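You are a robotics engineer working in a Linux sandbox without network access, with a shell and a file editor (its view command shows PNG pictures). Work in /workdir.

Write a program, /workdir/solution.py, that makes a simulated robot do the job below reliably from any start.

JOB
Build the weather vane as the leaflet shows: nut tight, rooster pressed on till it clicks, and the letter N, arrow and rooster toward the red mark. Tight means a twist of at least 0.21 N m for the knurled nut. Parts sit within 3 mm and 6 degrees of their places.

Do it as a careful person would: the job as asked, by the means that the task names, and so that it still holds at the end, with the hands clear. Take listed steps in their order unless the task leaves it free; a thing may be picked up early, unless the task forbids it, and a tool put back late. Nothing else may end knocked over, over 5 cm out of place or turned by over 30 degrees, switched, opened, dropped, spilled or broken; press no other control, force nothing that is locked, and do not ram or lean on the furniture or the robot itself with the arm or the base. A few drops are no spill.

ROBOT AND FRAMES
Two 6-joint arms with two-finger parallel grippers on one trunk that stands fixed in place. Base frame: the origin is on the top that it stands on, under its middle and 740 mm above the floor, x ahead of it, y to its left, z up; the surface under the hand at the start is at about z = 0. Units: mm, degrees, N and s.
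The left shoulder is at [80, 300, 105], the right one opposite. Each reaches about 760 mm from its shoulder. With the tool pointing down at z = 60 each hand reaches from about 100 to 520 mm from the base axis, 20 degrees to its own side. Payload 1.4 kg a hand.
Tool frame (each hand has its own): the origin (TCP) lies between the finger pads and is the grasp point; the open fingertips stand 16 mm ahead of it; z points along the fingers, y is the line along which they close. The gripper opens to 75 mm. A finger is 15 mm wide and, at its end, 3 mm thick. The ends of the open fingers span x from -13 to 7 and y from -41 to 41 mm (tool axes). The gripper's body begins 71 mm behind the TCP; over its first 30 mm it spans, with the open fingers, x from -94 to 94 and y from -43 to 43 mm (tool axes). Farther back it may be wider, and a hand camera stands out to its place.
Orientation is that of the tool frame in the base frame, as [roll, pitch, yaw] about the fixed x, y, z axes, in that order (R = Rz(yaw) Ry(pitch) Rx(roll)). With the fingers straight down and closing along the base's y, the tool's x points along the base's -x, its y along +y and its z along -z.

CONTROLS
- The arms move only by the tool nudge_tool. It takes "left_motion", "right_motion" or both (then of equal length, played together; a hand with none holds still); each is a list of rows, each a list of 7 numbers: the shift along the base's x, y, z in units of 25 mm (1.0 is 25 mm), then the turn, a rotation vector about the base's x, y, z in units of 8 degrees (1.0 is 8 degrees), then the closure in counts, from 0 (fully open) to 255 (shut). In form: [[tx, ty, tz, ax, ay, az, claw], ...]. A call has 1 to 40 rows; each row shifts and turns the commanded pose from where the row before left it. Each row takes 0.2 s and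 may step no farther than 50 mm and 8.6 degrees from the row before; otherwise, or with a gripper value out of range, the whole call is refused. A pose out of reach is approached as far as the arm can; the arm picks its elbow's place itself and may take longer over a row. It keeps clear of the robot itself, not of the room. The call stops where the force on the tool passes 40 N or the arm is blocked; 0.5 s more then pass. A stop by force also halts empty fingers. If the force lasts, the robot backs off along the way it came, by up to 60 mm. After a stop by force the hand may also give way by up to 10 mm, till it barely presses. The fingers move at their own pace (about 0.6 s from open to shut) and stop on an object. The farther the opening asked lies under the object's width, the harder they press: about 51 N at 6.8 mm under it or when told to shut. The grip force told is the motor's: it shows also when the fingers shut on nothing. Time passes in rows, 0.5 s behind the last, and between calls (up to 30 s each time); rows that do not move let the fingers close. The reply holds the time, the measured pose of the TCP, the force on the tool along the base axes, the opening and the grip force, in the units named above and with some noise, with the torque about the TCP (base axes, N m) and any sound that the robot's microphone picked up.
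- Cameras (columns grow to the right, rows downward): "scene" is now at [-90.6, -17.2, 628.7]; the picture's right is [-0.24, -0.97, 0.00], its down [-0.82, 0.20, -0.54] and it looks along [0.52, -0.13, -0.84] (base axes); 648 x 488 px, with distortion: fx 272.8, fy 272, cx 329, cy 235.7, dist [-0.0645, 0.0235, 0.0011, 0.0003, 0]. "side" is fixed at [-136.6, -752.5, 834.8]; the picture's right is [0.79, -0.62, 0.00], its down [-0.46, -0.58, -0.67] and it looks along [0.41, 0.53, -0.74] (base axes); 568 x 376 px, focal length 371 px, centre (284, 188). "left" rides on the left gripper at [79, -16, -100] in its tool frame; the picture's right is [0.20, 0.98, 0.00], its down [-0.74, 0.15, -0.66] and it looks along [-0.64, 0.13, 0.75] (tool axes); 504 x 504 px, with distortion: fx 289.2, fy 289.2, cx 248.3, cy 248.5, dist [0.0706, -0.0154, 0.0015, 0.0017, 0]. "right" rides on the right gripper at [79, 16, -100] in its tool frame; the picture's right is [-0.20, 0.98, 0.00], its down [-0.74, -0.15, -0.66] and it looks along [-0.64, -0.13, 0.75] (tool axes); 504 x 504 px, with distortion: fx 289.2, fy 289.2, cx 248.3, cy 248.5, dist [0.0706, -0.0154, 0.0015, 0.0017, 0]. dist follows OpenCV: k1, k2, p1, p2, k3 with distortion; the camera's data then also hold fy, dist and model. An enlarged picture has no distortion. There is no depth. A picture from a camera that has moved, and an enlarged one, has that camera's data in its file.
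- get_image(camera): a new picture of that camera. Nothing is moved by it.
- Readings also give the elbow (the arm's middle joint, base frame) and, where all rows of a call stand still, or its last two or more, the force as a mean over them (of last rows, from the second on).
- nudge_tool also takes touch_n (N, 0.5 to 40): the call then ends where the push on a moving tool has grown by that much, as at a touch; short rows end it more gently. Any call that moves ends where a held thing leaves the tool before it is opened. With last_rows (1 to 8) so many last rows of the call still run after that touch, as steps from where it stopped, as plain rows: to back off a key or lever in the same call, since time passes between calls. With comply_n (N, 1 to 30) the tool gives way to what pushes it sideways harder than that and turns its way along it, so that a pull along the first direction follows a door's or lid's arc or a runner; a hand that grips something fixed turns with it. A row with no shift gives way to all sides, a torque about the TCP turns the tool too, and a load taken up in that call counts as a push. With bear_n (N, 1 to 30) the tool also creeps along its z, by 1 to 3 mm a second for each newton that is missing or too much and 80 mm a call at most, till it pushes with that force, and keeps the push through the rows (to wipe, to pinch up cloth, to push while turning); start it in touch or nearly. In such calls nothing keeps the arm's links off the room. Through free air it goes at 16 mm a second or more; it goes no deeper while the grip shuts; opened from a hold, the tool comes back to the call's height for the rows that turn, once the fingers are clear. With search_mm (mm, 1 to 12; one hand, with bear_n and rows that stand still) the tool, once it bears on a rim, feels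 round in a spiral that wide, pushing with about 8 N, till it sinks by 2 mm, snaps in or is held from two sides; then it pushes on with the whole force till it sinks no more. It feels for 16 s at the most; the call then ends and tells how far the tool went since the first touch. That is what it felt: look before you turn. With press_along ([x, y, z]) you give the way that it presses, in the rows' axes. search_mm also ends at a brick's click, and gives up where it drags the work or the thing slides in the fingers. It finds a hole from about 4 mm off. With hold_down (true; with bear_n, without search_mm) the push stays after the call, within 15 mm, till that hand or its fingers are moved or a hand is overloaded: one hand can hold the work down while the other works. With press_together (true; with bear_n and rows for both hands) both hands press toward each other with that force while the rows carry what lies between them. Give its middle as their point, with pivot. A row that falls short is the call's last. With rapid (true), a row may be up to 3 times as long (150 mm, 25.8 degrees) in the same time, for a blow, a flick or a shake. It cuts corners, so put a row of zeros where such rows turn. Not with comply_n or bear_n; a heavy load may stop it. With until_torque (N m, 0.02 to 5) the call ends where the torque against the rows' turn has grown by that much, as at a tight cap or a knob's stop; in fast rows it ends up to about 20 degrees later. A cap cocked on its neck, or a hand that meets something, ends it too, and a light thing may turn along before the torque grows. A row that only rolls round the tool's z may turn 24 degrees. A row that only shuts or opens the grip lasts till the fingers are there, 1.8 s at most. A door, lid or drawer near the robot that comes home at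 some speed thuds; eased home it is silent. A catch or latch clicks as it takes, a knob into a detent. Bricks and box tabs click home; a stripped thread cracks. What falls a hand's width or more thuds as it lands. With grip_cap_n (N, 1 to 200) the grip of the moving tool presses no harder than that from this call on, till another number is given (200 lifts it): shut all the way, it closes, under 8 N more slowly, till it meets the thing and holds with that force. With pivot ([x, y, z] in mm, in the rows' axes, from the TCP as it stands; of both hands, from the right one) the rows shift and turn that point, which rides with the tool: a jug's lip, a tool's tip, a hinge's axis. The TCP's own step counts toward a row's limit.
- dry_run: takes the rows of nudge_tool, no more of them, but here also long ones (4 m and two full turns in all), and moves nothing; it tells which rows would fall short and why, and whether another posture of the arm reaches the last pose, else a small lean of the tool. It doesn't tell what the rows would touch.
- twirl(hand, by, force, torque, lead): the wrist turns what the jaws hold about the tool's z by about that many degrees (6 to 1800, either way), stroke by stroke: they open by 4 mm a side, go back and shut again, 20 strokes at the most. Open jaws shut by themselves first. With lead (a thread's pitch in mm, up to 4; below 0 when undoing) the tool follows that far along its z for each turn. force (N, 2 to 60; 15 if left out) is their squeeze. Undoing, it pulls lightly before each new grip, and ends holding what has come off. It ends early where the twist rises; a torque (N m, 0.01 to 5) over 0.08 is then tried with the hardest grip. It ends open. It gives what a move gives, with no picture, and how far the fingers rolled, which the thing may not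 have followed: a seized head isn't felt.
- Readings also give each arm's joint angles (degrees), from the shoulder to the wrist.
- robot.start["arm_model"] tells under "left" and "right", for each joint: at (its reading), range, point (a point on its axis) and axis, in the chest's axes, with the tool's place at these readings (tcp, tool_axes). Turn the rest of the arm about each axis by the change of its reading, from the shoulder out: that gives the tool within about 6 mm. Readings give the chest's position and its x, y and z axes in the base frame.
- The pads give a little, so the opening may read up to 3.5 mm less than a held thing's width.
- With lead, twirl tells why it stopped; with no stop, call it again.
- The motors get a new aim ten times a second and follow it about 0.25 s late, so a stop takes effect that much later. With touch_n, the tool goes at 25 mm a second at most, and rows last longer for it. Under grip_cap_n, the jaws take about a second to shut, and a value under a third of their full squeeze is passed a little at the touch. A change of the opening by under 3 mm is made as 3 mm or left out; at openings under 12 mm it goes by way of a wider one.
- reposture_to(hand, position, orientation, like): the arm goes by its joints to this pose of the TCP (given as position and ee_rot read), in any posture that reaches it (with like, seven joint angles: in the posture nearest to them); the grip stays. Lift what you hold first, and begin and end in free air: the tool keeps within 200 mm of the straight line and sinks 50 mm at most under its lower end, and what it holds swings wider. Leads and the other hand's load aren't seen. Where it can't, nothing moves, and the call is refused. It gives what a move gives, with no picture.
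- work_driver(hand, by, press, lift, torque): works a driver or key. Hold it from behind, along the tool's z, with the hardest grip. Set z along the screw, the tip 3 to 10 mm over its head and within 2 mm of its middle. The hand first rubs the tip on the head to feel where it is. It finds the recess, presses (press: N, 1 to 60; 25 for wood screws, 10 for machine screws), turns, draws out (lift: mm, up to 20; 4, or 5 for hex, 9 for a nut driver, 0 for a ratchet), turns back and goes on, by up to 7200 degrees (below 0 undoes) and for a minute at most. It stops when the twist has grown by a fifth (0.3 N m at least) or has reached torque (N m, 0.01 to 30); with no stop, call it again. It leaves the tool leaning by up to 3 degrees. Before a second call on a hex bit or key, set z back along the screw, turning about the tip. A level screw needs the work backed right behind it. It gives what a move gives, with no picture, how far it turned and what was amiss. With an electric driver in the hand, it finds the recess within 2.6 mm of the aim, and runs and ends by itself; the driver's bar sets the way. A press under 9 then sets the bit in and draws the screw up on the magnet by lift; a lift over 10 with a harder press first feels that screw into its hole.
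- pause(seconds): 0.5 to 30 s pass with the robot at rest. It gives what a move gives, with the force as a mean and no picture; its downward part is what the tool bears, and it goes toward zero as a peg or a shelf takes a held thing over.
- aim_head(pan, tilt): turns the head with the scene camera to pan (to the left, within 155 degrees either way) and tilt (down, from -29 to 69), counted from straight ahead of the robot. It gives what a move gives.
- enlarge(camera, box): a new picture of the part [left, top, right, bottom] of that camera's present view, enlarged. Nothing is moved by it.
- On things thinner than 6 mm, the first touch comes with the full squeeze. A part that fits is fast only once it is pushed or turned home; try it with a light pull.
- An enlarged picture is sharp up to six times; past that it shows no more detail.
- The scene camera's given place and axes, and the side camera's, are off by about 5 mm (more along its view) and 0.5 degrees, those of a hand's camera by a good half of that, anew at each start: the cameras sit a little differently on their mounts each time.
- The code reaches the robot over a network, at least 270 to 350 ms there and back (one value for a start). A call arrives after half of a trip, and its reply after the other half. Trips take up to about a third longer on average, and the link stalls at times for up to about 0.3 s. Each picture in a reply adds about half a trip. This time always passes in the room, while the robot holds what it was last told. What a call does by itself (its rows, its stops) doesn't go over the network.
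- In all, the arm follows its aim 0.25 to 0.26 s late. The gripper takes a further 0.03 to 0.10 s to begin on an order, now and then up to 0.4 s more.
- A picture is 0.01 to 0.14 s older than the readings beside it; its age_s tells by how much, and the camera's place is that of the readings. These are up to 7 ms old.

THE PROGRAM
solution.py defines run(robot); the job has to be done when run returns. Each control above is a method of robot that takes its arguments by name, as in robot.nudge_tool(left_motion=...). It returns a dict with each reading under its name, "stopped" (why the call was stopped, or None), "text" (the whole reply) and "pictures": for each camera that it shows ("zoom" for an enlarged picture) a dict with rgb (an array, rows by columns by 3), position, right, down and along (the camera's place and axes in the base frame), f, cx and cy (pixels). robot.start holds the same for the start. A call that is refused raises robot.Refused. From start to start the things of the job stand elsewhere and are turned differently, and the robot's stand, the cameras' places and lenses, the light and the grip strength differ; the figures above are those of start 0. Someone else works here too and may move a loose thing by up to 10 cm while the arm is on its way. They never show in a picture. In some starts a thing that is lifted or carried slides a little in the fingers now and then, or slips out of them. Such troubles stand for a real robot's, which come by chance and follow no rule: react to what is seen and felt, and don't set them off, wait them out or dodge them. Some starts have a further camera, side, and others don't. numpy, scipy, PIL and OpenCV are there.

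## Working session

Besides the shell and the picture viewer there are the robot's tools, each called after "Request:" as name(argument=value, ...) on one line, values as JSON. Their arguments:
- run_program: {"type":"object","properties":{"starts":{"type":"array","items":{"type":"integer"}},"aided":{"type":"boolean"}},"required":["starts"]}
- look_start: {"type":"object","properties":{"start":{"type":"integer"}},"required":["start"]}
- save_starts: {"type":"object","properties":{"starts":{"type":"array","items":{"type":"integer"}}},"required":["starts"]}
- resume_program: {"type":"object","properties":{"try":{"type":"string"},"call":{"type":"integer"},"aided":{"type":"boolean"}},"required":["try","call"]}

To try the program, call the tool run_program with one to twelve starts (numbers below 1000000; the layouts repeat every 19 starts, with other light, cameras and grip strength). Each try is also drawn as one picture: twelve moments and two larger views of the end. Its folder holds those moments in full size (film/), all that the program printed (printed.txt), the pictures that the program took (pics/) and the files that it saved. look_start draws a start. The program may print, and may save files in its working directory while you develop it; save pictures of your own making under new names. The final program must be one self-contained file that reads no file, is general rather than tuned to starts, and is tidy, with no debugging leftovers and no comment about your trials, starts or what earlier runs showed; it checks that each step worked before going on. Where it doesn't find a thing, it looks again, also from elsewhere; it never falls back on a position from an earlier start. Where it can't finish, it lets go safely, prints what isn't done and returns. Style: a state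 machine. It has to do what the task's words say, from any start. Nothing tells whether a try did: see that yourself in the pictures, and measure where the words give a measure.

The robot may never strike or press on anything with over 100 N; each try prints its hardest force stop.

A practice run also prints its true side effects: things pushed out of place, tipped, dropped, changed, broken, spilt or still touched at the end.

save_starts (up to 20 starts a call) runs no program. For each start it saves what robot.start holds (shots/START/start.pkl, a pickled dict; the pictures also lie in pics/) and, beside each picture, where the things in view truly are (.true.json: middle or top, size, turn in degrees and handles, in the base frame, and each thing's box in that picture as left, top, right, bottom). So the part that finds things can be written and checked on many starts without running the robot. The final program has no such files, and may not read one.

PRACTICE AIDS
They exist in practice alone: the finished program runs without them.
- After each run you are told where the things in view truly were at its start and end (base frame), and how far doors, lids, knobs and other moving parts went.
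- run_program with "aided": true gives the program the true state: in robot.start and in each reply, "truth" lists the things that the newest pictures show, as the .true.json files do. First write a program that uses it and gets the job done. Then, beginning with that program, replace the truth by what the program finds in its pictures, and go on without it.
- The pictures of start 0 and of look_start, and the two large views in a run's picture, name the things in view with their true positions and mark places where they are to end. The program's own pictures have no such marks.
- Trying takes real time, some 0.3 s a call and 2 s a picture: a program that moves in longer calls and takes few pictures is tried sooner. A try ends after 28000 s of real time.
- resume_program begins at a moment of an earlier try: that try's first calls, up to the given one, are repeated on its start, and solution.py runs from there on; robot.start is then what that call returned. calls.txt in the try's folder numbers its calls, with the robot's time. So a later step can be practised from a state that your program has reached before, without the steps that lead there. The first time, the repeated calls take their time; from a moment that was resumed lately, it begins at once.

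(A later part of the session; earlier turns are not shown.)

```bash
cd /workdir && cat src/s35*.py src/s40*.py
```

```text
# ---------------------------------------------------------------- what is believed about the robot and the things

class Belief:
    """Jointly Gaussian knowledge of named groups of six numbers (mm and degrees)."""

    def __init__(self):
        self.mean, self.covariance, self.places, self.used = np.zeros(0), np.zeros((0, 0)), {}, set()

    def __getitem__(self, name):
        self.used.add(name)
        return self.mean[self.places[name]]

    def fade(self, name, share, spread):
        """Keeps only a share of what is known about a group; the rest is drawn anew with this spread."""
        if name not in self.places:
            self.places[name] = slice(len(self.mean), len(self.mean) + 6)
            self.mean, self.covariance = np.pad(self.mean, (0, 6)), np.pad(self.covariance, (0, 6))
        place = self.places[name]
        self.mean[place] *= share
        self.covariance[place] *= share
        self.covariance[:, place] *= share
        self.loosen(name, np.multiply(spread, np.sqrt(1 - share ** 2)))

    def loosen(self, name, spread, axes=np.eye(3)):
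        """Adds this spread, along and about the given axes, to a group."""
        root = np.kron(np.eye(2), axes) * spread
        self.covariance[self.places[name], self.places[name]] += root @ root.T

    def slopes(self, function):
        """The pose that the function gives, and how it changes with each number."""
        self.used = set()
        value, slopes = function(), np.zeros((6, len(self.mean)))
        for k in [k for name in self.used for k in range(len(self.mean))[self.places[name]]]:
            self.mean[k] += 1e-3
            other = function()
            self.mean[k] -= 1e-3
            turn = other[:3, :3] @ value[:3, :3].T
            slopes[:, k] = np.r_[other[:3, 3] - value[:3, 3], turn[[2, 0, 1], [1, 2, 0]] / DEG] * 1e3
        return value, slopes

    def expect(self, function):
        value, slopes = self.slopes(function)
        return value, slopes @ self.covariance @ slopes.T

    def redefine(self, name, slopes):
        """The group now stands for the deviation of another quantity, which has these slopes."""
        change = np.eye(len(self.mean))
        change[self.places[name]] = slopes
        self.covariance = change @ self.covariance @ change.T
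        self.mean[self.places[name]] = 0

    def learn(self, function, seen, information, pull=np.zeros(6), noise=np.zeros((6, 6))):
        """Takes in that the function's pose was seen at this pose, with this information and remaining pull."""
        before = self.mean.copy()
        for _ in range(4):
            value, slopes = self.slopes(function)
            off = difference(value, seen) + slopes @ (before - self.mean)
            link = self.covariance @ slopes.T
            gain = link @ np.linalg.inv(np.eye(6) + information @ (slopes @ link + noise))
            step = before + gain @ (pull - information @ off) - self.mean
            self.mean += step
            if np.abs(step).max() < 0.7:
                break
        self.covariance -= gain @ information @ link.T
        self.covariance = (self.covariance + self.covariance.T) / 2


ON_TABLE = np.array([8, 8, 0.2, 0.15, 0.15, 4])


class Thing:
    """A thing whose pose is believed relative to its parent: the table (None), another thing or an arm."""

    def __init__(self, belief, name):
        self.belief, self.name, self.shape = belief, name, SHAPES[name]
        self.forget()

    def put(self, parent, anchor, spread, entry=0):
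        """The thing is at the anchor, give or take the spread in its parent's axes, and comes free when lifted by entry."""
        self.parent, self.anchor, self.entry, self.lost = parent, anchor, entry, False
        self.belief.fade(self.name, 0, 0)
        self.belief.loosen(self.name, spread, anchor[:3, :3].T)

    def forget(self):
        self.put(None, shift(z=-2000), ON_TABLE)
        self.lost = True

    def known(self):
        return not any(bearer.lost for bearer in self.bearers())

    def relative(self):
        return self.anchor @ twist(self.belief[self.name])

    def pose(self):
        return self.parent.pose() @ self.relative() if self.parent else self.relative()

    def pass_to(self, parent, symmetry=np.eye(4)):
        """Changes the parent, or the choice among frames in which the thing looks the same, and keeps what is known."""
        def relative():
            return (inverse(parent.pose()) @ self.pose() if parent else self.pose()) @ symmetry

        anchor = relative()
        self.belief.redefine(self.name, self.belief.slopes(lambda: inverse(anchor) @ relative())[1])
        self.parent, self.anchor = parent, anchor

    def bearers(self):
        """The things that this one rests on, from below, and then itself."""
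        return (self.parent.bearers() if isinstance(self.parent, Thing) else []) + [self]

    def points(self):
        return carry(self.pose(), self.shape.hull())

    def solids(self):
        where = self.pose()
        return [solid.at(where) for solid in self.shape.solids]


class Arm:
    """An arm's readings, and the errors that lie between them and where its tool and camera truly are."""
    DRIFT = (1.2, 1.2, 1.2, 0.25, 0.25, 0.25)

    def __init__(self, belief, hand, reply):
        self.belief, self.hand, self.claw = belief, hand, 0
        self.load, self.grasp = None, 0  # what the hand holds, and the gap at which it took it
        self.update(reply)
        self.looked, self.aim = self.joints, self.read
        for name, spread in (("joints", (1.5, 1.5, 1.5, 2, 2.5, 2.5)), ("foot", (2, 2, 2, 0.5, 0.5, 0.5)),
                             ("flange", (2.5, 2.5, 4, 0.3, 0.3, 0.3)), ("drift", self.DRIFT)):
            belief.fade((hand, name), 0, spread)

    def update(self, reply):
        roll, pitch, yaw = reply[self.hand + "_ee_rot"]
        self.set_read(pose(rz(yaw) @ ry(pitch) @ rx(roll), reply[self.hand + "_position"]))
        self.gap = reply[self.hand + "_finger_gap"]
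        self.force = np.array(reply.get(self.hand + "_mean force") or reply[self.hand + "_contact_force"], float)
        self.torque = np.array(reply[self.hand + "_torque"], float)

    def holding(self):
        return self.gap > max(self.grasp - 6, 2)

    def set_read(self, read):
        self.read, self.joints = read, backward(self.hand, read)

    def memory(self, joints):
        """How much of the error found at the last look still holds at these joint angles."""
        return np.exp(-(norm(joints - self.looked) / 45) ** 2)

    def refresh(self):
        """Before a look: the error that no model explains has changed with the posture."""
        if norm(self.joints - self.looked) > 0.3:
            self.belief.fade((self.hand, "drift"), 0.98 * self.memory(self.joints), self.DRIFT)
            self.looked = self.joints

    def _ends(self, joints):
        foot = shift(*SHOULDER[self.hand])
        return (foot @ twist(self.belief[self.hand, "foot"]) @ inverse(foot),
                twist(self.belief[self.hand, "flange"] + self.belief[self.hand, "drift"] * self.memory(joints)))

    def pose(self):
        foot, flange = self._ends(self.joints)
        return foot @ forward(self.hand, self.joints + self.belief[self.hand, "joints"]) @ flange

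    def joints_for(self, where):
        """The joint readings at which the tool truly has this pose."""
        joints = self.looked
        for _ in range(2):
            foot, flange = self._ends(joints)
            joints = backward(self.hand, inverse(foot) @ where @ inverse(flange)) - self.belief[self.hand, "joints"]
        return joints

    def room(self, poses):
        """Degrees left to the nearest joint limit, for many poses of the tool."""
        foot, flange = self._ends(self.joints)
        return joint_room(self.hand, backward(self.hand, inverse(foot) @ poses @ inverse(flange)) - self.belief[self.hand, "joints"])

    def reading_for(self, where):
        return forward(self.hand, self.joints_for(where))

    def true_joints(self):
        return backward(self.hand, self.pose())

    def faces(self):
        frames = [pose(rot, at) for at, rot in links(self.hand, self.true_joints())]
        return np.vstack([carry(frame, faces) for frame, faces in zip(frames, (*ARM_FACES, hand_faces(self.hand, self.gap)))])


class Camera:
    """The scene camera, or one that rides on an arm."""

    def __init__(self, belief, name, picture, arm=None):
        self.belief, self.name, self.arm = belief, name, arm
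        view = View(picture)
        self.mount = inverse(arm.read) @ view.given if arm else view.given
        self.size, self.distortion = view.size, np.array(picture.get("dist", np.zeros(5)), float)
        self.matrix = np.r_[np.c_[np.diag(view.focal), view.centre], [(0, 0, 1)]]
        belief.fade((name, "mount"), 0, (2.7, 2.7, 5, 0.5, 0.5, 0.5) if arm else (5, 5, 9, 0.5, 0.5, 0.5))

    def seat(self):
        return self.mount @ twist(self.belief[self.name, "mount"])

    def pose(self):
        return self.arm.pose() @ self.seat() if self.arm else self.seat()

    def pixels(self, points):
        """Where points appear in the full, distorted picture."""
        seen = carry(inverse(self.pose()), points)
        rays = np.c_[np.clip(seen[:, :2] / np.maximum(seen[:, 2:], 1), -1.5, 1.5), np.ones(len(seen))]
        return cv2.projectPoints(rays, np.zeros(3), np.zeros(3), self.matrix, self.distortion)[0][:, 0]

    def box(self, points, margin):
        """The part of the picture that holds these points with a margin (mm) around them."""
        pixels = np.clip(self.pixels(points), 0, self.size)
        low, high = pixels.min(0), pixels.max(0)
        spare = 2 * margin * self.matrix[0, 0] / norm(np.mean(points, 0) - self.pose()[:3, 3])
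        size = np.clip(((high - low + spare) / self.size).max(), 1 / 6, 1) * self.size
        corner = np.clip((low + high - size) / 2, 0, self.size - size)
        return [float(value) for value in (*corner, *(corner + size))]


# ---------------------------------------------------------------- clearance and paths

def _rod(a, b, radius, count):
    return [(*p, radius) for p in np.linspace(a, b, count)]


def _finger_balls():
    """Balls (x, y beyond the pad, z, radius) that fill one finger."""
    balls = []
    for z, near, far, thick in ((13, 5.5, -8, 4), (6, 6.5, -13, 5), (-2, 7.5, -18, 7), (-11, 8, -24, 10), (-22, 9, -32, 14),
                                (-35, 10, -42, 19), (-48, 10, -58, 24), (-60, 10, -94, 24)):
        r = thick / 2
        balls += _rod((near - r, r, z), (far + r, r, z), r, int(np.ceil((near - far) / max(thick * 0.8, 5))))
    return np.array(balls)


FINGER_BALLS = _finger_balls()
BODY_BALLS = np.array([(x, y, -84, 15) for x in np.linspace(-80, -8, 5) for y in np.linspace(-30, 30, 4)]
                      + _rod((-44, 0, -115), (-44, 0, -170), 33, 4) + [(-85, 0, -110, 20)]
                      + _rod((-89, -36, -76), (-89, 36, -76), 7, 7))
ARM_BALLS = (np.array(_rod((0, 0, 60), (0, 0, 264), 44, 6)),
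             np.array(_rod((-45, 0, 30), (-60, 0, 245), 40, 7)),
             np.array([(0, 0, -30, 38), (45, 0, -74, 36), (70, 0, -74, 30)]))


@functools.lru_cache
def hand_balls(hand, gap):
    camera = np.array([79, 16 * SIDE[hand], -101])
    fingers = [(FINGER_BALLS + (0, gap / 2, 0, 0)) * (1, side, 1, 1) for side in (1, -1)]
    return np.vstack(fingers + [BODY_BALLS, _rod((-5, 0, -135), camera, 7, 9), [(*camera, 18)]])


def place_balls(at, rot, balls):
    """Balls given in a frame (or in many frames at once) in the outer frame."""
    centres = balls[:, :3] @ np.swapaxes(rot, -1, -2) + at[..., None, :]
    return np.concatenate([centres, np.broadcast_to(balls[:, 3:], centres.shape[:-1] + (1,))], -1)


def gaps(these, those):
    """The distances between two sets of balls."""
    a, b = these[..., :3], those[..., :3]
    squares = dot(a, a)[..., None] + dot(b, b)[..., None, :] - 2 * a @ np.swapaxes(b, -1, -2)
    return np.sqrt(np.maximum(squares, 0)) - these[..., 3:] - those[..., None, :, 3]


def as_balls(points, radius):
    return np.c_[points, np.full(len(points), radius)]


STAND = [post(130, 0, 25), post(60, 0, 600, -10), block(120, 120, 540, 720, -90)] + [
    solid for x, y, _ in SHOULDER.values() for solid in (post(100, 0, 145, x + 5, y), block(80, 205, 0, 8, x, y))]


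COARSE_HAND = np.array([(-44, 0, -85, 72), (-44, 0, -150, 40), (-15, 0, -25, 58), (70, 0, -104, 32), (25, 0, -120, 22)])


class Space:
    """The room as one arm meets it, with what its hand holds; the other arm may take any of the given postures."""

    def __init__(self, hand, gap, solids, postures=(), load=np.zeros((0, 4)), floor=0, other_hand=COARSE_HAND):
        self.hand, self.gap, self.load, self.floor, self.solids = hand, gap, load, floor, list(solids) + STAND
        self.other = np.vstack([np.zeros((0, 4))] + [
            place_balls(*link, balls) for joints in postures
            for link, balls in zip(links(HANDS[hand == "right"], joints), (*ARM_BALLS, other_hand))])

    def clearance(self, joints, gap=None, tips=1, floor=None):
        """The least distance to anything, for each set of joint angles; that of the fingertips counts tips times."""
        hand = np.vstack([hand_balls(self.hand, self.gap if gap is None else gap), self.load])
        upper, fore, wrist, tool = (place_balls(*link, balls) for link, balls in
                                    zip(links(self.hand, np.atleast_2d(joints)), (*ARM_BALLS, hand)))
        balls = np.concatenate([upper[:, 2:], fore, wrist, tool], 1)
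        centres, radii = balls[..., :3], balls[..., 3]
        least = centres[..., 2] - radii - (self.floor if floor is None else floor)
        low, high = centres.min((0, 1)), centres.max((0, 1))
        for solid in self.solids:
            middle = solid.frame[:3, 3]
            if norm(middle - np.clip(middle, low, high)) < norm(solid.half) + 100:
                least = np.minimum(least, solid.distance(centres) - radii)
        least[:, -len(hand):] *= np.where(hand[:, 2] > -15, tips, 1)
        least = least.min(1)
        for mine, theirs, spare in ((balls, self.other[None], 10), (tool, upper, 0)):
            if theirs.shape[1]:
                least = np.minimum(least, gaps(mine, theirs).min((1, 2)) - spare)
        return least

    def way_out(self, tool, then):
        """Where the tool best goes in a straight line to get out of a tight spot and have room in the space that follows."""
        best, most = tool, -np.inf
        for direction in (-tool[:3, 2], unit(UP - tool[:3, 2]), UP, unit(UP + tool[:3, 0]), -tool[:3, 2] * (1, 1, 0)):
            poses = np.array([shift(*direction * mm) @ tool for mm in range(0, 140, 7)])
            way = backward(self.hand, poses)
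            clear, room = self.clearance(way, floor=0), joint_room(self.hand, way)
            usable = np.cumprod((clear > min(clear[0] - 1.5, 8)) & (room > min(room[0] - 0.5, 2)))
            clear = np.where(usable, np.minimum(np.minimum(clear, then.clearance(way)), 26), -np.inf)
            if clear.max() > most + 2:
                best, most = poses[clear.argmax()], clear.max()
            if most == 26:
                break
        return best

    def route(self, start, goal, margin):
        """Joint-space waypoints that keep the margin, except near an end that lies closer; None if there are none."""
        ends = np.minimum(self.clearance([start, goal]) - 1, margin)

        def free(a, b):
            way = np.linspace(a, b, int(np.abs(b - a).max() / 2) + 2)
            need = np.minimum(*(end + 0.5 * np.abs(way - q).max(1) for end, q in zip(ends, (start, goal))))
            need = np.minimum(need, margin)
            return all((self.clearance(way[k::4]) >= need[k::4]).all() for k in (2, 0, 1, 3) if len(way) > k)

        if free(start, goal):
            return [goal]
        random = np.random.default_rng(0)
        low = np.maximum(LIMITS[self.hand][:, 0] + 3, np.minimum(start, goal) - 50)
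        high = np.minimum(LIMITS[self.hand][:, 1] - 3, np.maximum(start, goal) + 50)
        low[2] = max(low[2], 30)
        trees = [[start]], [[goal]]
        for turn in range(1200):
            mine, theirs = trees[turn % 2], trees[1 - turn % 2]
            aim = random.uniform(low, high)
            branch = min(mine, key=lambda way: norm(way[-1] - aim))
            new = branch[-1] + (aim - branch[-1]) * min(1, random.uniform(6, 45) / norm(aim - branch[-1]))
            if not free(branch[-1], new):
                continue
            mine.append(branch + [new])
            meeting = min(theirs, key=lambda way: norm(way[-1] - new))
            if free(new, meeting[-1]):
                way = (mine[-1] + meeting[::-1])[::1 if turn % 2 == 0 else -1]
                short = [0]
                while short[-1] < len(way) - 1:
                    short.append(next(k for k in range(len(way) - 1, short[-1], -1)
                                      if k == short[-1] + 1 or free(way[short[-1]], way[k])))
                return [way[k] for k in short[1:]]
        return None
```

```bash
cd /workdir && cat src/s50*.py
```

```text
# ---------------------------------------------------------------- moving and looking

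PLAY = {"base": 0, "holder": (0.8, 0.8, 0, 0, 0, 0.4), "mast": (0.25, 0.25, 0.1, 0.6, 0.6, 1),
        "cross": (0.3, 0.3, 0.2, 0.8, 0.8, 1.5), "arrow": (0.3, 0.3, 0.2, 0.8, 0.8, 2)}
LOW_THINGS = 40  # travel stays above whatever may lie unseen on the table


def claw_for(gap):
    return int(np.clip(round(255 * (1 - gap / 75)), 0, 255))


def eased(poses, mm, degrees):
    """Poses along a densely given path, one to a row, beginning and ending slowly."""
    steps = np.array([difference(b, a) for a, b in zip(poses, poses[1:])])
    along = np.r_[0, np.cumsum(np.maximum(norm(steps[:, :3]) / mm, norm(steps[:, 3:]) / degrees) + 1e-9)]
    count = 1
    while (speeds := np.minimum(np.minimum(np.arange(count) + 1, count - np.arange(count)) / 3, 1)).sum() < along[-1]:
        count += 1
    places = np.interp(np.cumsum(speeds) / speeds.sum() * along[-1], along, np.arange(len(poses)))
    return [moved(poses[k], steps[k] * (place - k)) for place, k in zip(places, np.minimum(places.astype(int), len(steps) - 1))]


class Rig:
    """The robot together with all that is believed about it and about the things around it."""

    def __init__(self, robot):
        self.robot, self.belief, self.snaps = robot, Belief(), 0
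        self.things = {name: Thing(self.belief, name) for name in SHAPES}
        self.arms = {hand: Arm(self.belief, hand, robot.start) for hand in HANDS}
        self.cameras = {name: Camera(self.belief, name, robot.start["pictures"][name], self.arms.get(name))
                        for name in ("scene", *HANDS)}

    def other(self, arm):
        return self.arms[HANDS[arm.hand == "right"]]

    def note(self, reply):
        for arm in self.arms.values():
            arm.update(reply)
        self.snaps += "snap" in reply["text"]
        return reply

    # Moves. Poses are true poses of the tool unless they are called readings.

    def play(self, arm, readings, **options):
        """Leads the arm's aim through these readings, one to a row; the reply of the last call is returned."""
        steps = [difference(b, a) for a, b in zip([arm.aim] + readings, readings)]
        rows = [[float(value) for value in (*step[:3] / 25, *step[3:] / 8, arm.claw)] for step in steps]
        for first in range(0, len(rows), 40):
            reply = self.note(self.robot.nudge_tool(**{arm.hand + "_motion": rows[first:first + 40]}, **options))
            arm.aim = arm.read if reply["stopped"] else readings[:first + 40][-1]
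            if arm.load and not arm.holding():
                raise Trouble(f"the {arm.load.name} slipped out of the fingers")
            if reply["stopped"] and options:
                break
            if reply["stopped"]:
                raise Trouble(f"the {arm.hand} arm {reply['stopped']}")
        return reply

    def push(self, arm, *poses, mm=15, degrees=5, **options):
        """Moves the aim straight from pose to pose, whether or not the soft arm can follow."""
        return self.play(arm, eased([arm.aim] + [arm.reading_for(where) for where in poses], mm, degrees), **options)

    def glide(self, arm, *poses, **options):
        """Moves a tool that is in free air straight from pose to pose, making up for what it trails its aim."""
        arm.aim = arm.read
        return self.push(arm, *poses, **options)

    def relax(self, arm):
        """Takes back what the aim has been pushed beyond the tool."""
        self.play(arm, eased([arm.aim, arm.read], 8, 3))

    def settle(self, arm, where, mm=1.0, tries=4):
        """Corrects for sag and friction until the tool rests at the pose."""
        wound = np.zeros(6)
        for _ in range(tries):
            off = difference(arm.reading_for(where), arm.read)
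            if norm(off[:3]) < mm and norm(off[3:]) < 0.7 * mm:
                break
            self.glide(arm, where)
            wound += difference(arm.aim, arm.read)
            if norm(wound[:3]) > 10:
                arm.aim = moved(arm.read, wound)
                raise Trouble(f"something is in the way of the {arm.hand} hand")

    def solids(self, *without):
        return [solid for thing in self.things.values() if thing not in without for solid in thing.solids()]

    def space(self, arm, gap=None, postures=()):
        """The room for this arm's travel, with what it holds; the other arm is going to take the postures."""
        load = as_balls(carry(arm.load.relative(), arm.load.shape.hull(10)), 3) if arm.load else np.zeros((0, 4))
        return Space(arm.hand, round(arm.gap if gap is None else gap), self.solids(arm.load),
                     [self.other(arm).true_joints(), *postures], load, LOW_THINGS)

    def travel(self, arm, where, gap=None, stop_short=False):
        """Takes the tool clear of everything to a pose, or only to the start of the last, straight stretch.

        The fingers take the new gap only after the hand has backed out into the open.
        """
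        space, speed = self.space(arm, gap), (30, 6) if arm.load else (42, 8)
        out, before = self.space(arm).way_out(arm.pose(), space), space.way_out(where, space)
        ends = backward(arm.hand, np.array([out, before]))
        way = space.route(*ends, 22) or space.route(*ends, 12)
        if way is None:
            raise Trouble(f"there is no clear way for the {arm.hand} arm")
        if norm(difference(out, arm.pose())) > 3:
            self.glide(arm, out, mm=20)
        corners, readings = [arm.joints] + [arm.joints_for(forward(arm.hand, joints)) for joints in way], []
        for a, b in zip(corners, corners[1:]):
            readings += eased([forward(arm.hand, joints) for joints in np.linspace(a, b, int(np.abs(b - a).max() / 3) + 2)], *speed)
        if not stop_short:
            readings += eased([readings[-1], arm.reading_for(where)], 20, 5)
        arm.aim, arm.claw = arm.read, arm.claw if gap is None else claw_for(gap)
        self.play(arm, readings)

    def grip(self, arm, gap, **options):
        arm.claw = claw_for(gap)
        return self.play(arm, [arm.aim], **options)

    # Looks.

    def picture(self, camera, points=None, margin=10):
        """A new picture, enlarged around the points if there are any."""
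        if points is None:
            view = View(self.robot.get_image(camera=camera.name)["pictures"][camera.name])
        else:
            view = View(self.robot.enlarge(camera=camera.name, box=camera.box(points, margin))["pictures"]["zoom"])
        if camera.arm:
            camera.arm.set_read(view.given @ inverse(camera.mount))
        else:
            camera.mount = view.given
        for arm in self.arms.values():
            if arm is camera.arm or arm.load:
                arm.refresh()
        return view

    def faces(self, without=None):
        """All that can hide a thing from a camera."""
        return np.vstack([arm.faces() for arm in self.arms.values() if arm is not without]
                         + [carry(thing.pose(), thing.shape.faces) for thing in self.things.values()
                            if thing is not without and thing.known() and thing.name not in ("can", "leaflet")])

    def in_view(self, camera, thing):
        """Whether a good part of a thing should show in a camera's picture."""
        eye, pixels = inverse(camera.pose()), camera.pixels(thing.points())
        inside = ((pixels > 10) & (pixels < camera.size - 10)).all(1)
        return (inside & ~hidden(carry(eye, thing.points()), carry(eye, self.faces(thing)))).mean() > 0.4

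    def match(self, camera, view, thing, doubt=0):
        """Lays a thing on a picture, allowing that it has moved by the doubt (mm and degrees, in its parent's axes)."""
        expected, covariance = self.belief.expect(lambda: inverse(camera.pose()) @ thing.pose())
        covariance += model_noise(expected)
        eye = inverse(camera.pose())
        root = np.kron(np.eye(2), (eye @ thing.parent.pose() if thing.parent else eye)[:3, :3]) * doubt
        match = Match(view, thing.shape, expected, covariance + root @ root.T, carry(eye, self.faces(thing)))
        match.surprise = match.distance(covariance)
        return match

    def observe(self, camera, view, thing, doubt=None, least=0.55):
        """Learns a thing's pose from a picture, where it is expected or else within the doubt; tells whether it was seen."""
        match, moved_by = self.match(camera, view, thing), None
        if doubt is not None and match.count and (match.found < 0.8 or match.surprise > 4):
            wider = self.match(camera, view, thing, doubt)
            if wider.found * min(wider.count / match.count / 0.85, 1) > match.found + (-0.01 if match.surprise > 4 else 0.08):
                match, moved_by = wider, doubt
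        if match.found < least or match.count < 25:
            return False
        if moved_by is not None:
            self.belief.loosen(thing.name, moved_by, thing.anchor[:3, :3].T)
        elif match.surprise > 3.5:
            self.belief.loosen((camera.name, "drift" if camera.arm else "mount"), Arm.DRIFT)
            self.unsettle(thing)
        self.belief.learn(lambda: inverse(camera.pose()) @ thing.pose(), match.pose, match.information, match.pull,
                          model_noise(match.pose))
        return True

    def unsettle(self, thing):
        """A thing has been touched: it, and all that bears it, may have shifted within its play."""
        for bearer in thing.bearers():
            self.belief.loosen(bearer.name, PLAY.get(bearer.name, (0.3, 0.3, 0.2, 0.7, 0.7, 1)))

    def calibrate_camera(self, arm):
        """Finds how a hand's camera sits on its mount from the fingers in its picture."""
        camera, fingers = self.cameras[arm.hand], finger_shape(arm.gap)
        view = self.picture(camera, carry(arm.pose(), fingers.hull()), 12)
        match = Match(view, fingers, *self.belief.expect(lambda: inverse(camera.seat())), np.zeros((0, 3, 3)))
        if match.found > 0.5:
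            self.belief.learn(lambda: inverse(camera.seat()), match.pose, match.information, match.pull,
                              np.diag(np.square([0.2, 0.6, 0.8, 0.5, 0.5, 0.3])))
        return match.found > 0.5
```

```bash
cd /workdir && cat src/s55*.py
```

```text
# ---------------------------------------------------------------- the leaflet's steps and how each part can be held

ANY_TURN = range(0, 360, 15)
QUARTERS = (0, 90, 180, 270)
MAST_TIP = 176
STANDOFF = shift(z=-50)
HOVER = 12  # how far over its berth a part is brought
DETOUR = 2  # the cost of setting a part down and taking it up again


class Hold:
    """A grip on a part: the tool's pose in the part's frame, the part's width there, and how unwelcome the grip is.

    Only a firm hold will do for putting the part in its final place.
    """

    def __init__(self, name, tool, width, spare, cost, firm):
        self.name, self.tool, self.width, self.cost, self.firm = name, tool, width, cost, firm
        self.opening = min(width + spare, 75)

    def tightness(self):
        """The cost of how near the open hand comes to the part itself; it is infinite where they would touch."""
        points = as_balls(carry(inverse(self.tool), SHAPES[self.name].hull(4)), 0)
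        hand, body = (gaps(balls, points).min() for balls in (hand_balls("right", self.opening), BODY_BALLS))
        return max(1 - body / 22, 0) ** 2 if hand > 1.5 and body > 7 else np.inf

    @functools.lru_cache(None)
    def shortfall(self, height):
        """How far above its seat, at this height on the mast, the hand has to stop before its palm meets the tip."""
        balls = place_balls(self.tool[:3, 3] + height * UP, self.tool[:3, :3], BODY_BALLS)
        rises = np.arange(0, 200, 2)
        apart = SHAPES["mast"].solids[-1].distance(balls[:, :3] + rises[:, None, None] * UP) - balls[:, 3]
        return rises[np.argmax(apart.min(1) > 4)]


def holds(name, centres, yaws, tilts, aheads, width, spare=24, best=35, cost=0.0, firm=True, slant=0):
    """A family of holds; the first centre, the first depth and the best tilt are the most welcome."""
    return [Hold(name, pose(ry(slant), centre) @ tool_pose((0, 0, 0), yaw, tilt) @ shift(z=-ahead), width, spare,
                 cost + 0.1 * k + 0.15 * n + abs(abs(tilt) - best) / 80, firm)
            for k, centre in enumerate(centres) for yaw in yaws for tilt in tilts for n, ahead in enumerate(aheads)]


def heights(*zs, x=0.0):
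    return [(x, 0, z) for z in zs]


def lying_flat(centre, width, thickness, firm=True, slant=0):
    """Families of holds by the very fingertips, which stay just clear of the table on which a flat part lies."""
    return [([centre], (90, 270), [tilt], [15 + (1.4 - thickness / 2 + 6 * np.cos(tilt * DEG)) / np.sin(abs(tilt) * DEG)],
             width, 16, 90, 1.5, firm, slant) for tilt in (60, 70, 80, 90, -90, -75)]


def resting(shape, rot):
    """A shape's pose when it lies on the table like this, with its middle over the origin."""
    points = shape.hull(2) @ rot.T
    return pose(rot, -np.r_[(points.min(0) + points.max(0))[:2] / 2, points[:, 2].min()])


class Part:
    """A step of the leaflet: the part goes to its seat on the host, which it first meets at the entry height above it.

    It looks the same at the given turns, and after a fall it lies tipped by one of the given angles.
    """

    def __init__(self, name, host, seat, entry, same, tipped, *families):
        self.name, self.host, self.seat, self.entry, self.same = name, host, seat, entry, same
        self.holds = [hold for family in families for hold in holds(name, *family)]
        self.rests = [resting(SHAPES[name], rx(angle)) for angle in tipped]
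        ends = [np.eye(4)] + [pose(rx(180), SHAPES[name].hull()[:, 2].max() * UP)] * SHAPES[name].round
        self.symmetries = np.array([end @ spin(turn) for end in ends for turn in same])


def on_mast(name, height, same, tipped, *families):
    return Part(name, "mast", shift(z=height), MAST_TIP - height, same, tipped, *families)


def on_cross(name, bearing, turn, edges, same=(0,)):
    """A letter is held by its faces or by its edges, which lie at these two places along it."""
    return Part(name, "cross", spin(bearing) @ shift(85.2, 0, 18) @ spin(turn - bearing), 13, same, (90, -90),
                (heights(22, 16), (0, 180), range(-20, 72, 4), (4, 9), 6, 24, 30),
                (heights(17, x=np.mean(edges)), (90, 270), range(-20, 72, 4), (6, 10), np.ptp(edges), 15, 33, 0.3),
                *lying_flat((0, 0, 5), 29.8, 6.6))


TILTS = range(-30, 76, 4)
PARTS = {part.name: part for part in (
    Part("mast", "base", shift(z=55.5), 32, QUARTERS, [93.7],
         (heights(60, 45, 75, 90, 105), [0], range(24, 92, 4), (0, 10), 12, 28, 62), (heights(50), [0], (-90, -75), [10], 12)),
    on_mast("sleeve", 5, ANY_TURN, (0, 90), (heights(16), [0], TILTS, [5], 28)),
    on_mast("large ball", 30, ANY_TURN, (0, 35, 55, 72, 90), (heights(25), [0], TILTS, [3], 56)),
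    on_mast("cross", 80, QUARTERS, [0], (heights(18), [0], TILTS, [11], 24.8)),
    on_cross("S", 180, 0, (-14.9, 15)), on_cross("N", 0, 0, (-15, 15)),
    on_cross("W", 90, 90, (-20.2, 20.2), (0, 180)), on_cross("E", 270, 90, (-13.2, 14.8)),
    on_mast("small ball", 104, ANY_TURN, (0, 48, 70, 90), (heights(16), [0], TILTS, [5], 40)),
    on_mast("nut", 142, ANY_TURN, (0, 90), (heights(9), [0], TILTS, [12], 30.7, 24, 30)),
    on_mast("arrow", 150, (0,), (0, 90, -90), (heights(39), (90, 270), TILTS, [9], 21.8, 24, 40),
            (heights(22), (0, 180), TILTS, [6], 21.7, 24, 30, 0.3),
            ([(55, 0, 24), (-48, 0, 24)], (0, 180), range(-30, 50, 10), [6], 7.6, 24, 20, 1, False)),
    Part("rooster", "arrow", shift(z=46), 12, (0,), (90, -90),
         (heights(40, 33, 47, 27), (0, 180), range(22, 80, 2), (4, 9, 14), 8, 24, 50),
         ([(23, 0, 70), (-27, 0, 72)], (0, 180), range(-20, 70, 10), [8], 8, 24, 30, 1, False),
         *lying_flat((23, 0, 67), 18, 7.9, False, 12)))}


# ---------------------------------------------------------------- choosing arm, hold and way

class Berth:
    """Where a part can be put: a seat on a host (None is the table), met at the entry height, with its turns' costs.

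    A part that is not to stand upright there has a rest. At a berth that is aloft, the other hand takes it over.
    """

    def __init__(self, host, seat, entry, turns, final=False, rest=np.eye(4), aloft=False):
        self.host, self.seat, self.entry, self.turns = host, seat, entry, turns
        self.final, self.rest, self.aloft = final, rest, aloft

    def pose(self):
        return self.host.pose() @ self.seat if self.host else self.seat

    def threaded(self):
        return self.host is not None and self.host.name == "mast"

    def mouth(self):
        """The height over the seat at which the host ends."""
        return self.entry if self.threaded() else 0

    def shortfall(self, hold):
        return hold.shortfall(self.seat[2, 3]) if self.threaded() else 0

    def deep_enough(self, hold):
        """The height over the seat from which a part that is let go finds the rest of its way."""
        return self.shortfall(hold) + 8 if self.threaded() else 0.5 * self.entry

    def receive(self, thing, turn):
        """The thing has been put here; a turn that makes no difference to it is left out."""
        seat = self.seat if self.host and turn in PARTS[thing.name].same else self.seat @ spin(turn)
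        thing.put(self.host, seat @ self.rest, (0.5, 0.5, 0.7, 1.2, 1.2, 2.5) if self.host else ON_TABLE, self.entry)


class End:
    """One end of a carry for one arm: for each hold, the ways (lists of tool poses) by which that end can be served."""

    def __init__(self, arm, space, holds, turns, ways, costs, spare=None, least=3.5):
        self.space, self.holds, self.turns, self.spare, self.least, self.known = space, holds, list(turns), spare, least, {}
        self.joints, room = backward(arm.hand, ways), arm.room(ways).min(-1)
        twisted = np.square(self.joints[..., 4:] / 100).sum(-1).max(-1)
        self.costs = np.where(room > least, costs + 2 * np.maximum(1 - room / 18, 0) ** 2 + 0.5 * twisted, np.inf)
        self.bounds = self.costs.min(1)

    def best(self, k):
        """The least cost for a hold, now with clearance, and the turn that has it."""
        if k not in self.known:
            hold, best = self.holds[k], (np.inf, None)
            for n in np.argsort(self.costs[k]):
                if self.costs[k, n] < best[0] - 0.05 and self.costs[k, n] + hold.tightness < best[0] - 0.05:
                    gap = hold.opening if self.spare is None else min(hold.width + self.spare, 75)
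                    clear = self.space.clearance(self.joints[k, n], gap, 4).min()
                    cost = self.costs[k, n] + hold.tightness + 2 * max(1 - clear / 20, 0) ** 2
                    if clear > self.least and cost < best[0]:
                        best = cost, self.turns[n]
            self.known[k] = best
        return self.known[k]

    def varied(self):
        """The best holds as (cost, hold, turn), without those that are much like a better one."""
        kept = []
        for cost, k in sorted((self.best(k)[0] + hold.cost, k) for k, hold in enumerate(self.holds)):
            if cost < np.inf and all(norm(difference(self.holds[k].tool, other.tool)) > 14 for _, other, _ in kept):
                kept.append((cost, self.holds[k], self.best(k)[1]))
        return kept


def approach(grips):
    return [grips @ STANDOFF, grips @ shift(z=-22), grips]


def pick_end(arm, space, part, where, entry, costs=0):
    grips = where @ part.symmetries @ np.array([hold.tool for hold in part.holds])[:, None]
    return End(arm, space, part.holds, part.symmetries, np.stack([*approach(grips), shift(z=entry + 10) @ grips], 2), costs)


def place_end(arm, space, holds, berth, least=3.5):
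    goals = about(berth.pose(), berth.turns, berth.rest @ np.array([hold.tool for hold in holds])[:, None])
    shortfalls = np.array([[berth.shortfall(hold)] for hold in holds])
    low, high = goals.copy(), shift(z=berth.entry + 10) @ goals
    low[..., 2, 3] += shortfalls
    ways = np.stack([high, (low + high) / 2, low, low @ shift(z=-35)], 2)
    unfit = np.array([[np.inf if berth.final and not hold.firm else 0] for hold in holds])
    return End(arm, space, holds, berth.turns, ways, shortfalls / 25 + unfit + list(berth.turns.values()), 12, least)


class Leg:
    """One carry: which arm takes the part, with which hold, from which side, to which berth and at which turn there."""

    def __init__(self, cost=np.inf, arm=None, hold=None, side=None, berth=None, turn=0):
        self.cost, self.arm, self.hold, self.side, self.berth, self.turn = cost, arm, hold, side, berth, turn
        self.last_turn = turn  # at the berth where the part's whole way ends


def best_leg(picks, places, berth, limit=np.inf):
    """The cheapest carry between two ends, each given for both arms; its cost is infinite if none is under the limit."""
    best = Leg()
    options = [(pick.bounds[k] + places[arm].bounds[k] + hold.cost, arm.hand, k, arm, hold)
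               for arm, pick in picks.items() for k, hold in enumerate(pick.holds)]
    for bound, _, k, arm, hold in sorted(options):
        if bound >= min(best.cost, limit):
            break
        first, side = picks[arm].best(k)
        if first + places[arm].bounds[k] + hold.cost < min(best.cost, limit):
            second, turn = places[arm].best(k)
            if first + second + hold.cost < min(best.cost, limit):
                best = Leg(first + second + hold.cost, arm, hold, side, berth, turn)
    return best


def table_places(rig, thing, rest):
    """Clear places for a part with this rest on the table, the best first."""
    solids, points = rig.solids(thing) + STAND, carry(rest, thing.shape.hull(15))
    same = PARTS[thing.name].same if lean(rest) < 1 else (0,)
    found = []
    for spot, turn in itertools.product(grid(range(220, 580, 50), range(-500, 501, 50), 0), range(0, 360 // len(same), 30)):
        seat = pose(rz(turn), spot)
        if (clear := min(solid.distance(carry(seat, points)).min() for solid in solids)) > 25:
            cost = norm(spot - rig.things["base"].pose()[:3, 3] / 2 - (150, 0, 0)) / 8 - min(clear, 70)
            found.append((cost, Berth(None, seat, 0, dict.fromkeys(same, 0), rest=rest)))
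    return [berth for _, berth in sorted(found, key=lambda entry: entry[0])[:80]]


def resting_places(rig, part, fallen=False):
    """Berths at which a part can be set down, to be taken up in another way; one that has fallen may also be laid down."""
    thing, holder = rig.things[part.name], rig.things["holder"]
    if part.name in LETTER_OUTLINES:
        yield from (Berth(holder, SLOTS["mast"] @ spin(turn), 13, {0: 0}) for turn in ANY_TURN)
    elif part.name in SLOTS:
        yield from (Berth(holder, SLOTS[part.name], part.entry, {turn: 0}) for turn in (0, 180))
    else:
        yield from table_places(rig, thing, np.eye(4))
    for rest in part.rests if fallen else ():
        if abs(lean(rest) - 90) < 5:
            yield from table_places(rig, thing, rest)


@functools.lru_cache
def meeting_poses(hand):
    """Poses at which a hand may hold a part out to the other hand."""
    options = grid((190, 260, 330, 400), (-110, -40, 30), (150, 220, 290), (20, 50, 80, 110), (15, 40, 65), (0, -45, 45, -90, 90))
    return np.array([tool_pose((x, y * SIDE[hand], z), yaw * SIDE[hand], tilt) @ spin(roll) for x, y, z, yaw, tilt, roll in options])


def meeting(giver, taker, given, taken, solids):
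    """The cost and the part's pose of the best place where the two hands can hold it like this at the same time."""
    tools = meeting_poses(giver.hand)
    places = tools @ inverse(given.tool)
    grips = np.stack(approach(places @ taken.tool), 1)
    room = np.minimum(giver.room(tools), taker.room(grips).min(1))
    costs = np.where(room > 8, 2 * np.maximum(1 - room / 35, 0) ** 2 + 0.3 * (1 - places[:, 2, 2]), np.inf)
    load = as_balls(carry(inverse(given.tool), SHAPES[given.name].hull(10)), 3)
    space = Space(giver.hand, given.opening, solids, load=load, floor=LOW_THINGS)
    for k in np.argsort(costs)[:min(np.isfinite(costs).sum(), 120)]:
        joints = backward(giver.hand, np.array(approach(tools[k])))
        if space.clearance(joints).min() > 25:
            other = Space(taker.hand, taken.opening, solids, joints[2:], other_hand=hand_balls(giver.hand, given.width))
            if other.clearance(backward(taker.hand, grips[k])).min() > 9:
                return costs[k], places[k]
    return np.inf, None


def hands_apart(given, taken):
    """The distance between two hands that hold the same part, the second one with its fingers open."""
    first, second = (place_balls(hold.tool[:3, 3], hold.tool[:3, :3], hand_balls("right", gap))
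                     for hold, gap in ((given, given.width), (taken, taken.opening)))
    return gaps(first, second).min()


def best_hand_over(rig, part, picks, places, solids, limit):
    """The cheapest carry to a place in the air from which the other hand brings the part to the second end."""
    best = Leg(limit)
    for giver, pick in picks.items():
        taker = rig.other(giver)
        pairs = [(first + second, given, side, taken, turn) for (first, given, side), (second, taken, turn)
                 in itertools.product(pick.varied(), places[taker].varied()) if hands_apart(given, taken) > 20]
        for cost, given, side, taken, turn in sorted(pairs, key=lambda pair: pair[0])[:40]:
            more, where = meeting(giver, taker, given, taken, solids) if cost + 0.5 < best.cost else (np.inf, None)
            if cost + more < best.cost:
                seat = shift(*where[:3, 3] - HOVER * UP)
                best = Leg(cost + more, giver, given, side, Berth(None, seat, 0, {0: 0}, False, pose(where[:3, :3]), True))
                best.last_turn = turn
    return best


def plan_leg(rig, part, goal, shunned=(), turning=()):
    """The next carry for a part: straight to the goal or, where that is much easier, by way of a rest or the other hand.

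    Holds like those of the shunned legs are avoided; the turning things are not in the way, since they can be turned.
    """
    thing = rig.things[part.name]
    solids, giver = rig.solids(thing, *turning), thing.parent if isinstance(thing.parent, Arm) else None
    spaces = {arm: Space(arm.hand, 75, solids) for arm in rig.arms.values()}
    fallen = giver is not None or lean(thing.pose()) > 20

    def picks(where, entry, spaces=spaces):
        return {arm: pick_end(arm, space, part, where, entry, np.array([[sum(
            leg.arm is arm and norm(difference(leg.hold.tool, hold.tool)) < 14 for leg in shunned)] for hold in part.holds]))
            for arm, space in spaces.items()}

    def places(berth):
        return {arm: place_end(arm, space, part.holds, berth) for arm, space in spaces.items()}

    if giver:
        taker = rig.other(giver)
        beside = Space(taker.hand, 75, solids, [giver.true_joints()], other_hand=hand_balls(giver.hand, round(giver.gap)))
        source = picks(thing.pose(), -10, {taker: beside})
    else:
        source = picks(thing.pose(), thing.entry)
    target = places(goal)
    best = best_leg(source, target, goal)
    least, floor = best.cost - DETOUR, min(end.bounds.min() for end in target.values())
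    for berth in resting_places(rig, part, fallen) if least > floor + 0.5 else ():
        first = best_leg(source, places(berth), berth, least - floor)
        if first.arm:
            second = best_leg(picks(berth.pose() @ berth.rest, berth.entry), target, goal, least - first.cost)
            if second.arm:
                best, least, first.last_turn = first, first.cost + second.cost - 0.1, second.turn
    if least > floor + 3 and (passed := best_hand_over(rig, part, source, target, solids, least - 1)).arm:
        best = passed
    for berth in itertools.islice(resting_places(rig, part), 6) if fallen and not best.arm else ():
        ends = places(berth)
        best = min(best, best_leg(source, ends, berth), key=lambda leg: leg.cost)
        best = best if best.arm else best_hand_over(rig, part, source, ends, solids, np.inf)
    if best.arm is None:
        raise Trouble(f"no hand can bring the {part.name} to its place")
    return best


def plan_placing(rig, leg, berths):
    """The leg once more, for the hold as it has turned out, to the first of the berths that is in reach."""
    arm, hold = leg.arm, copy.copy(leg.hold)
    hold.tool = inverse(arm.load.relative())
    space = Space(arm.hand, 75, rig.solids(arm.load))
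    for berth in berths:
        cost, turn = place_end(arm, space, [hold], berth, -1).best(0)
        if turn is not None:
            return Leg(cost, arm, hold, None, berth, turn)
    raise Trouble(f"the {arm.load.name} cannot be put anywhere")
```

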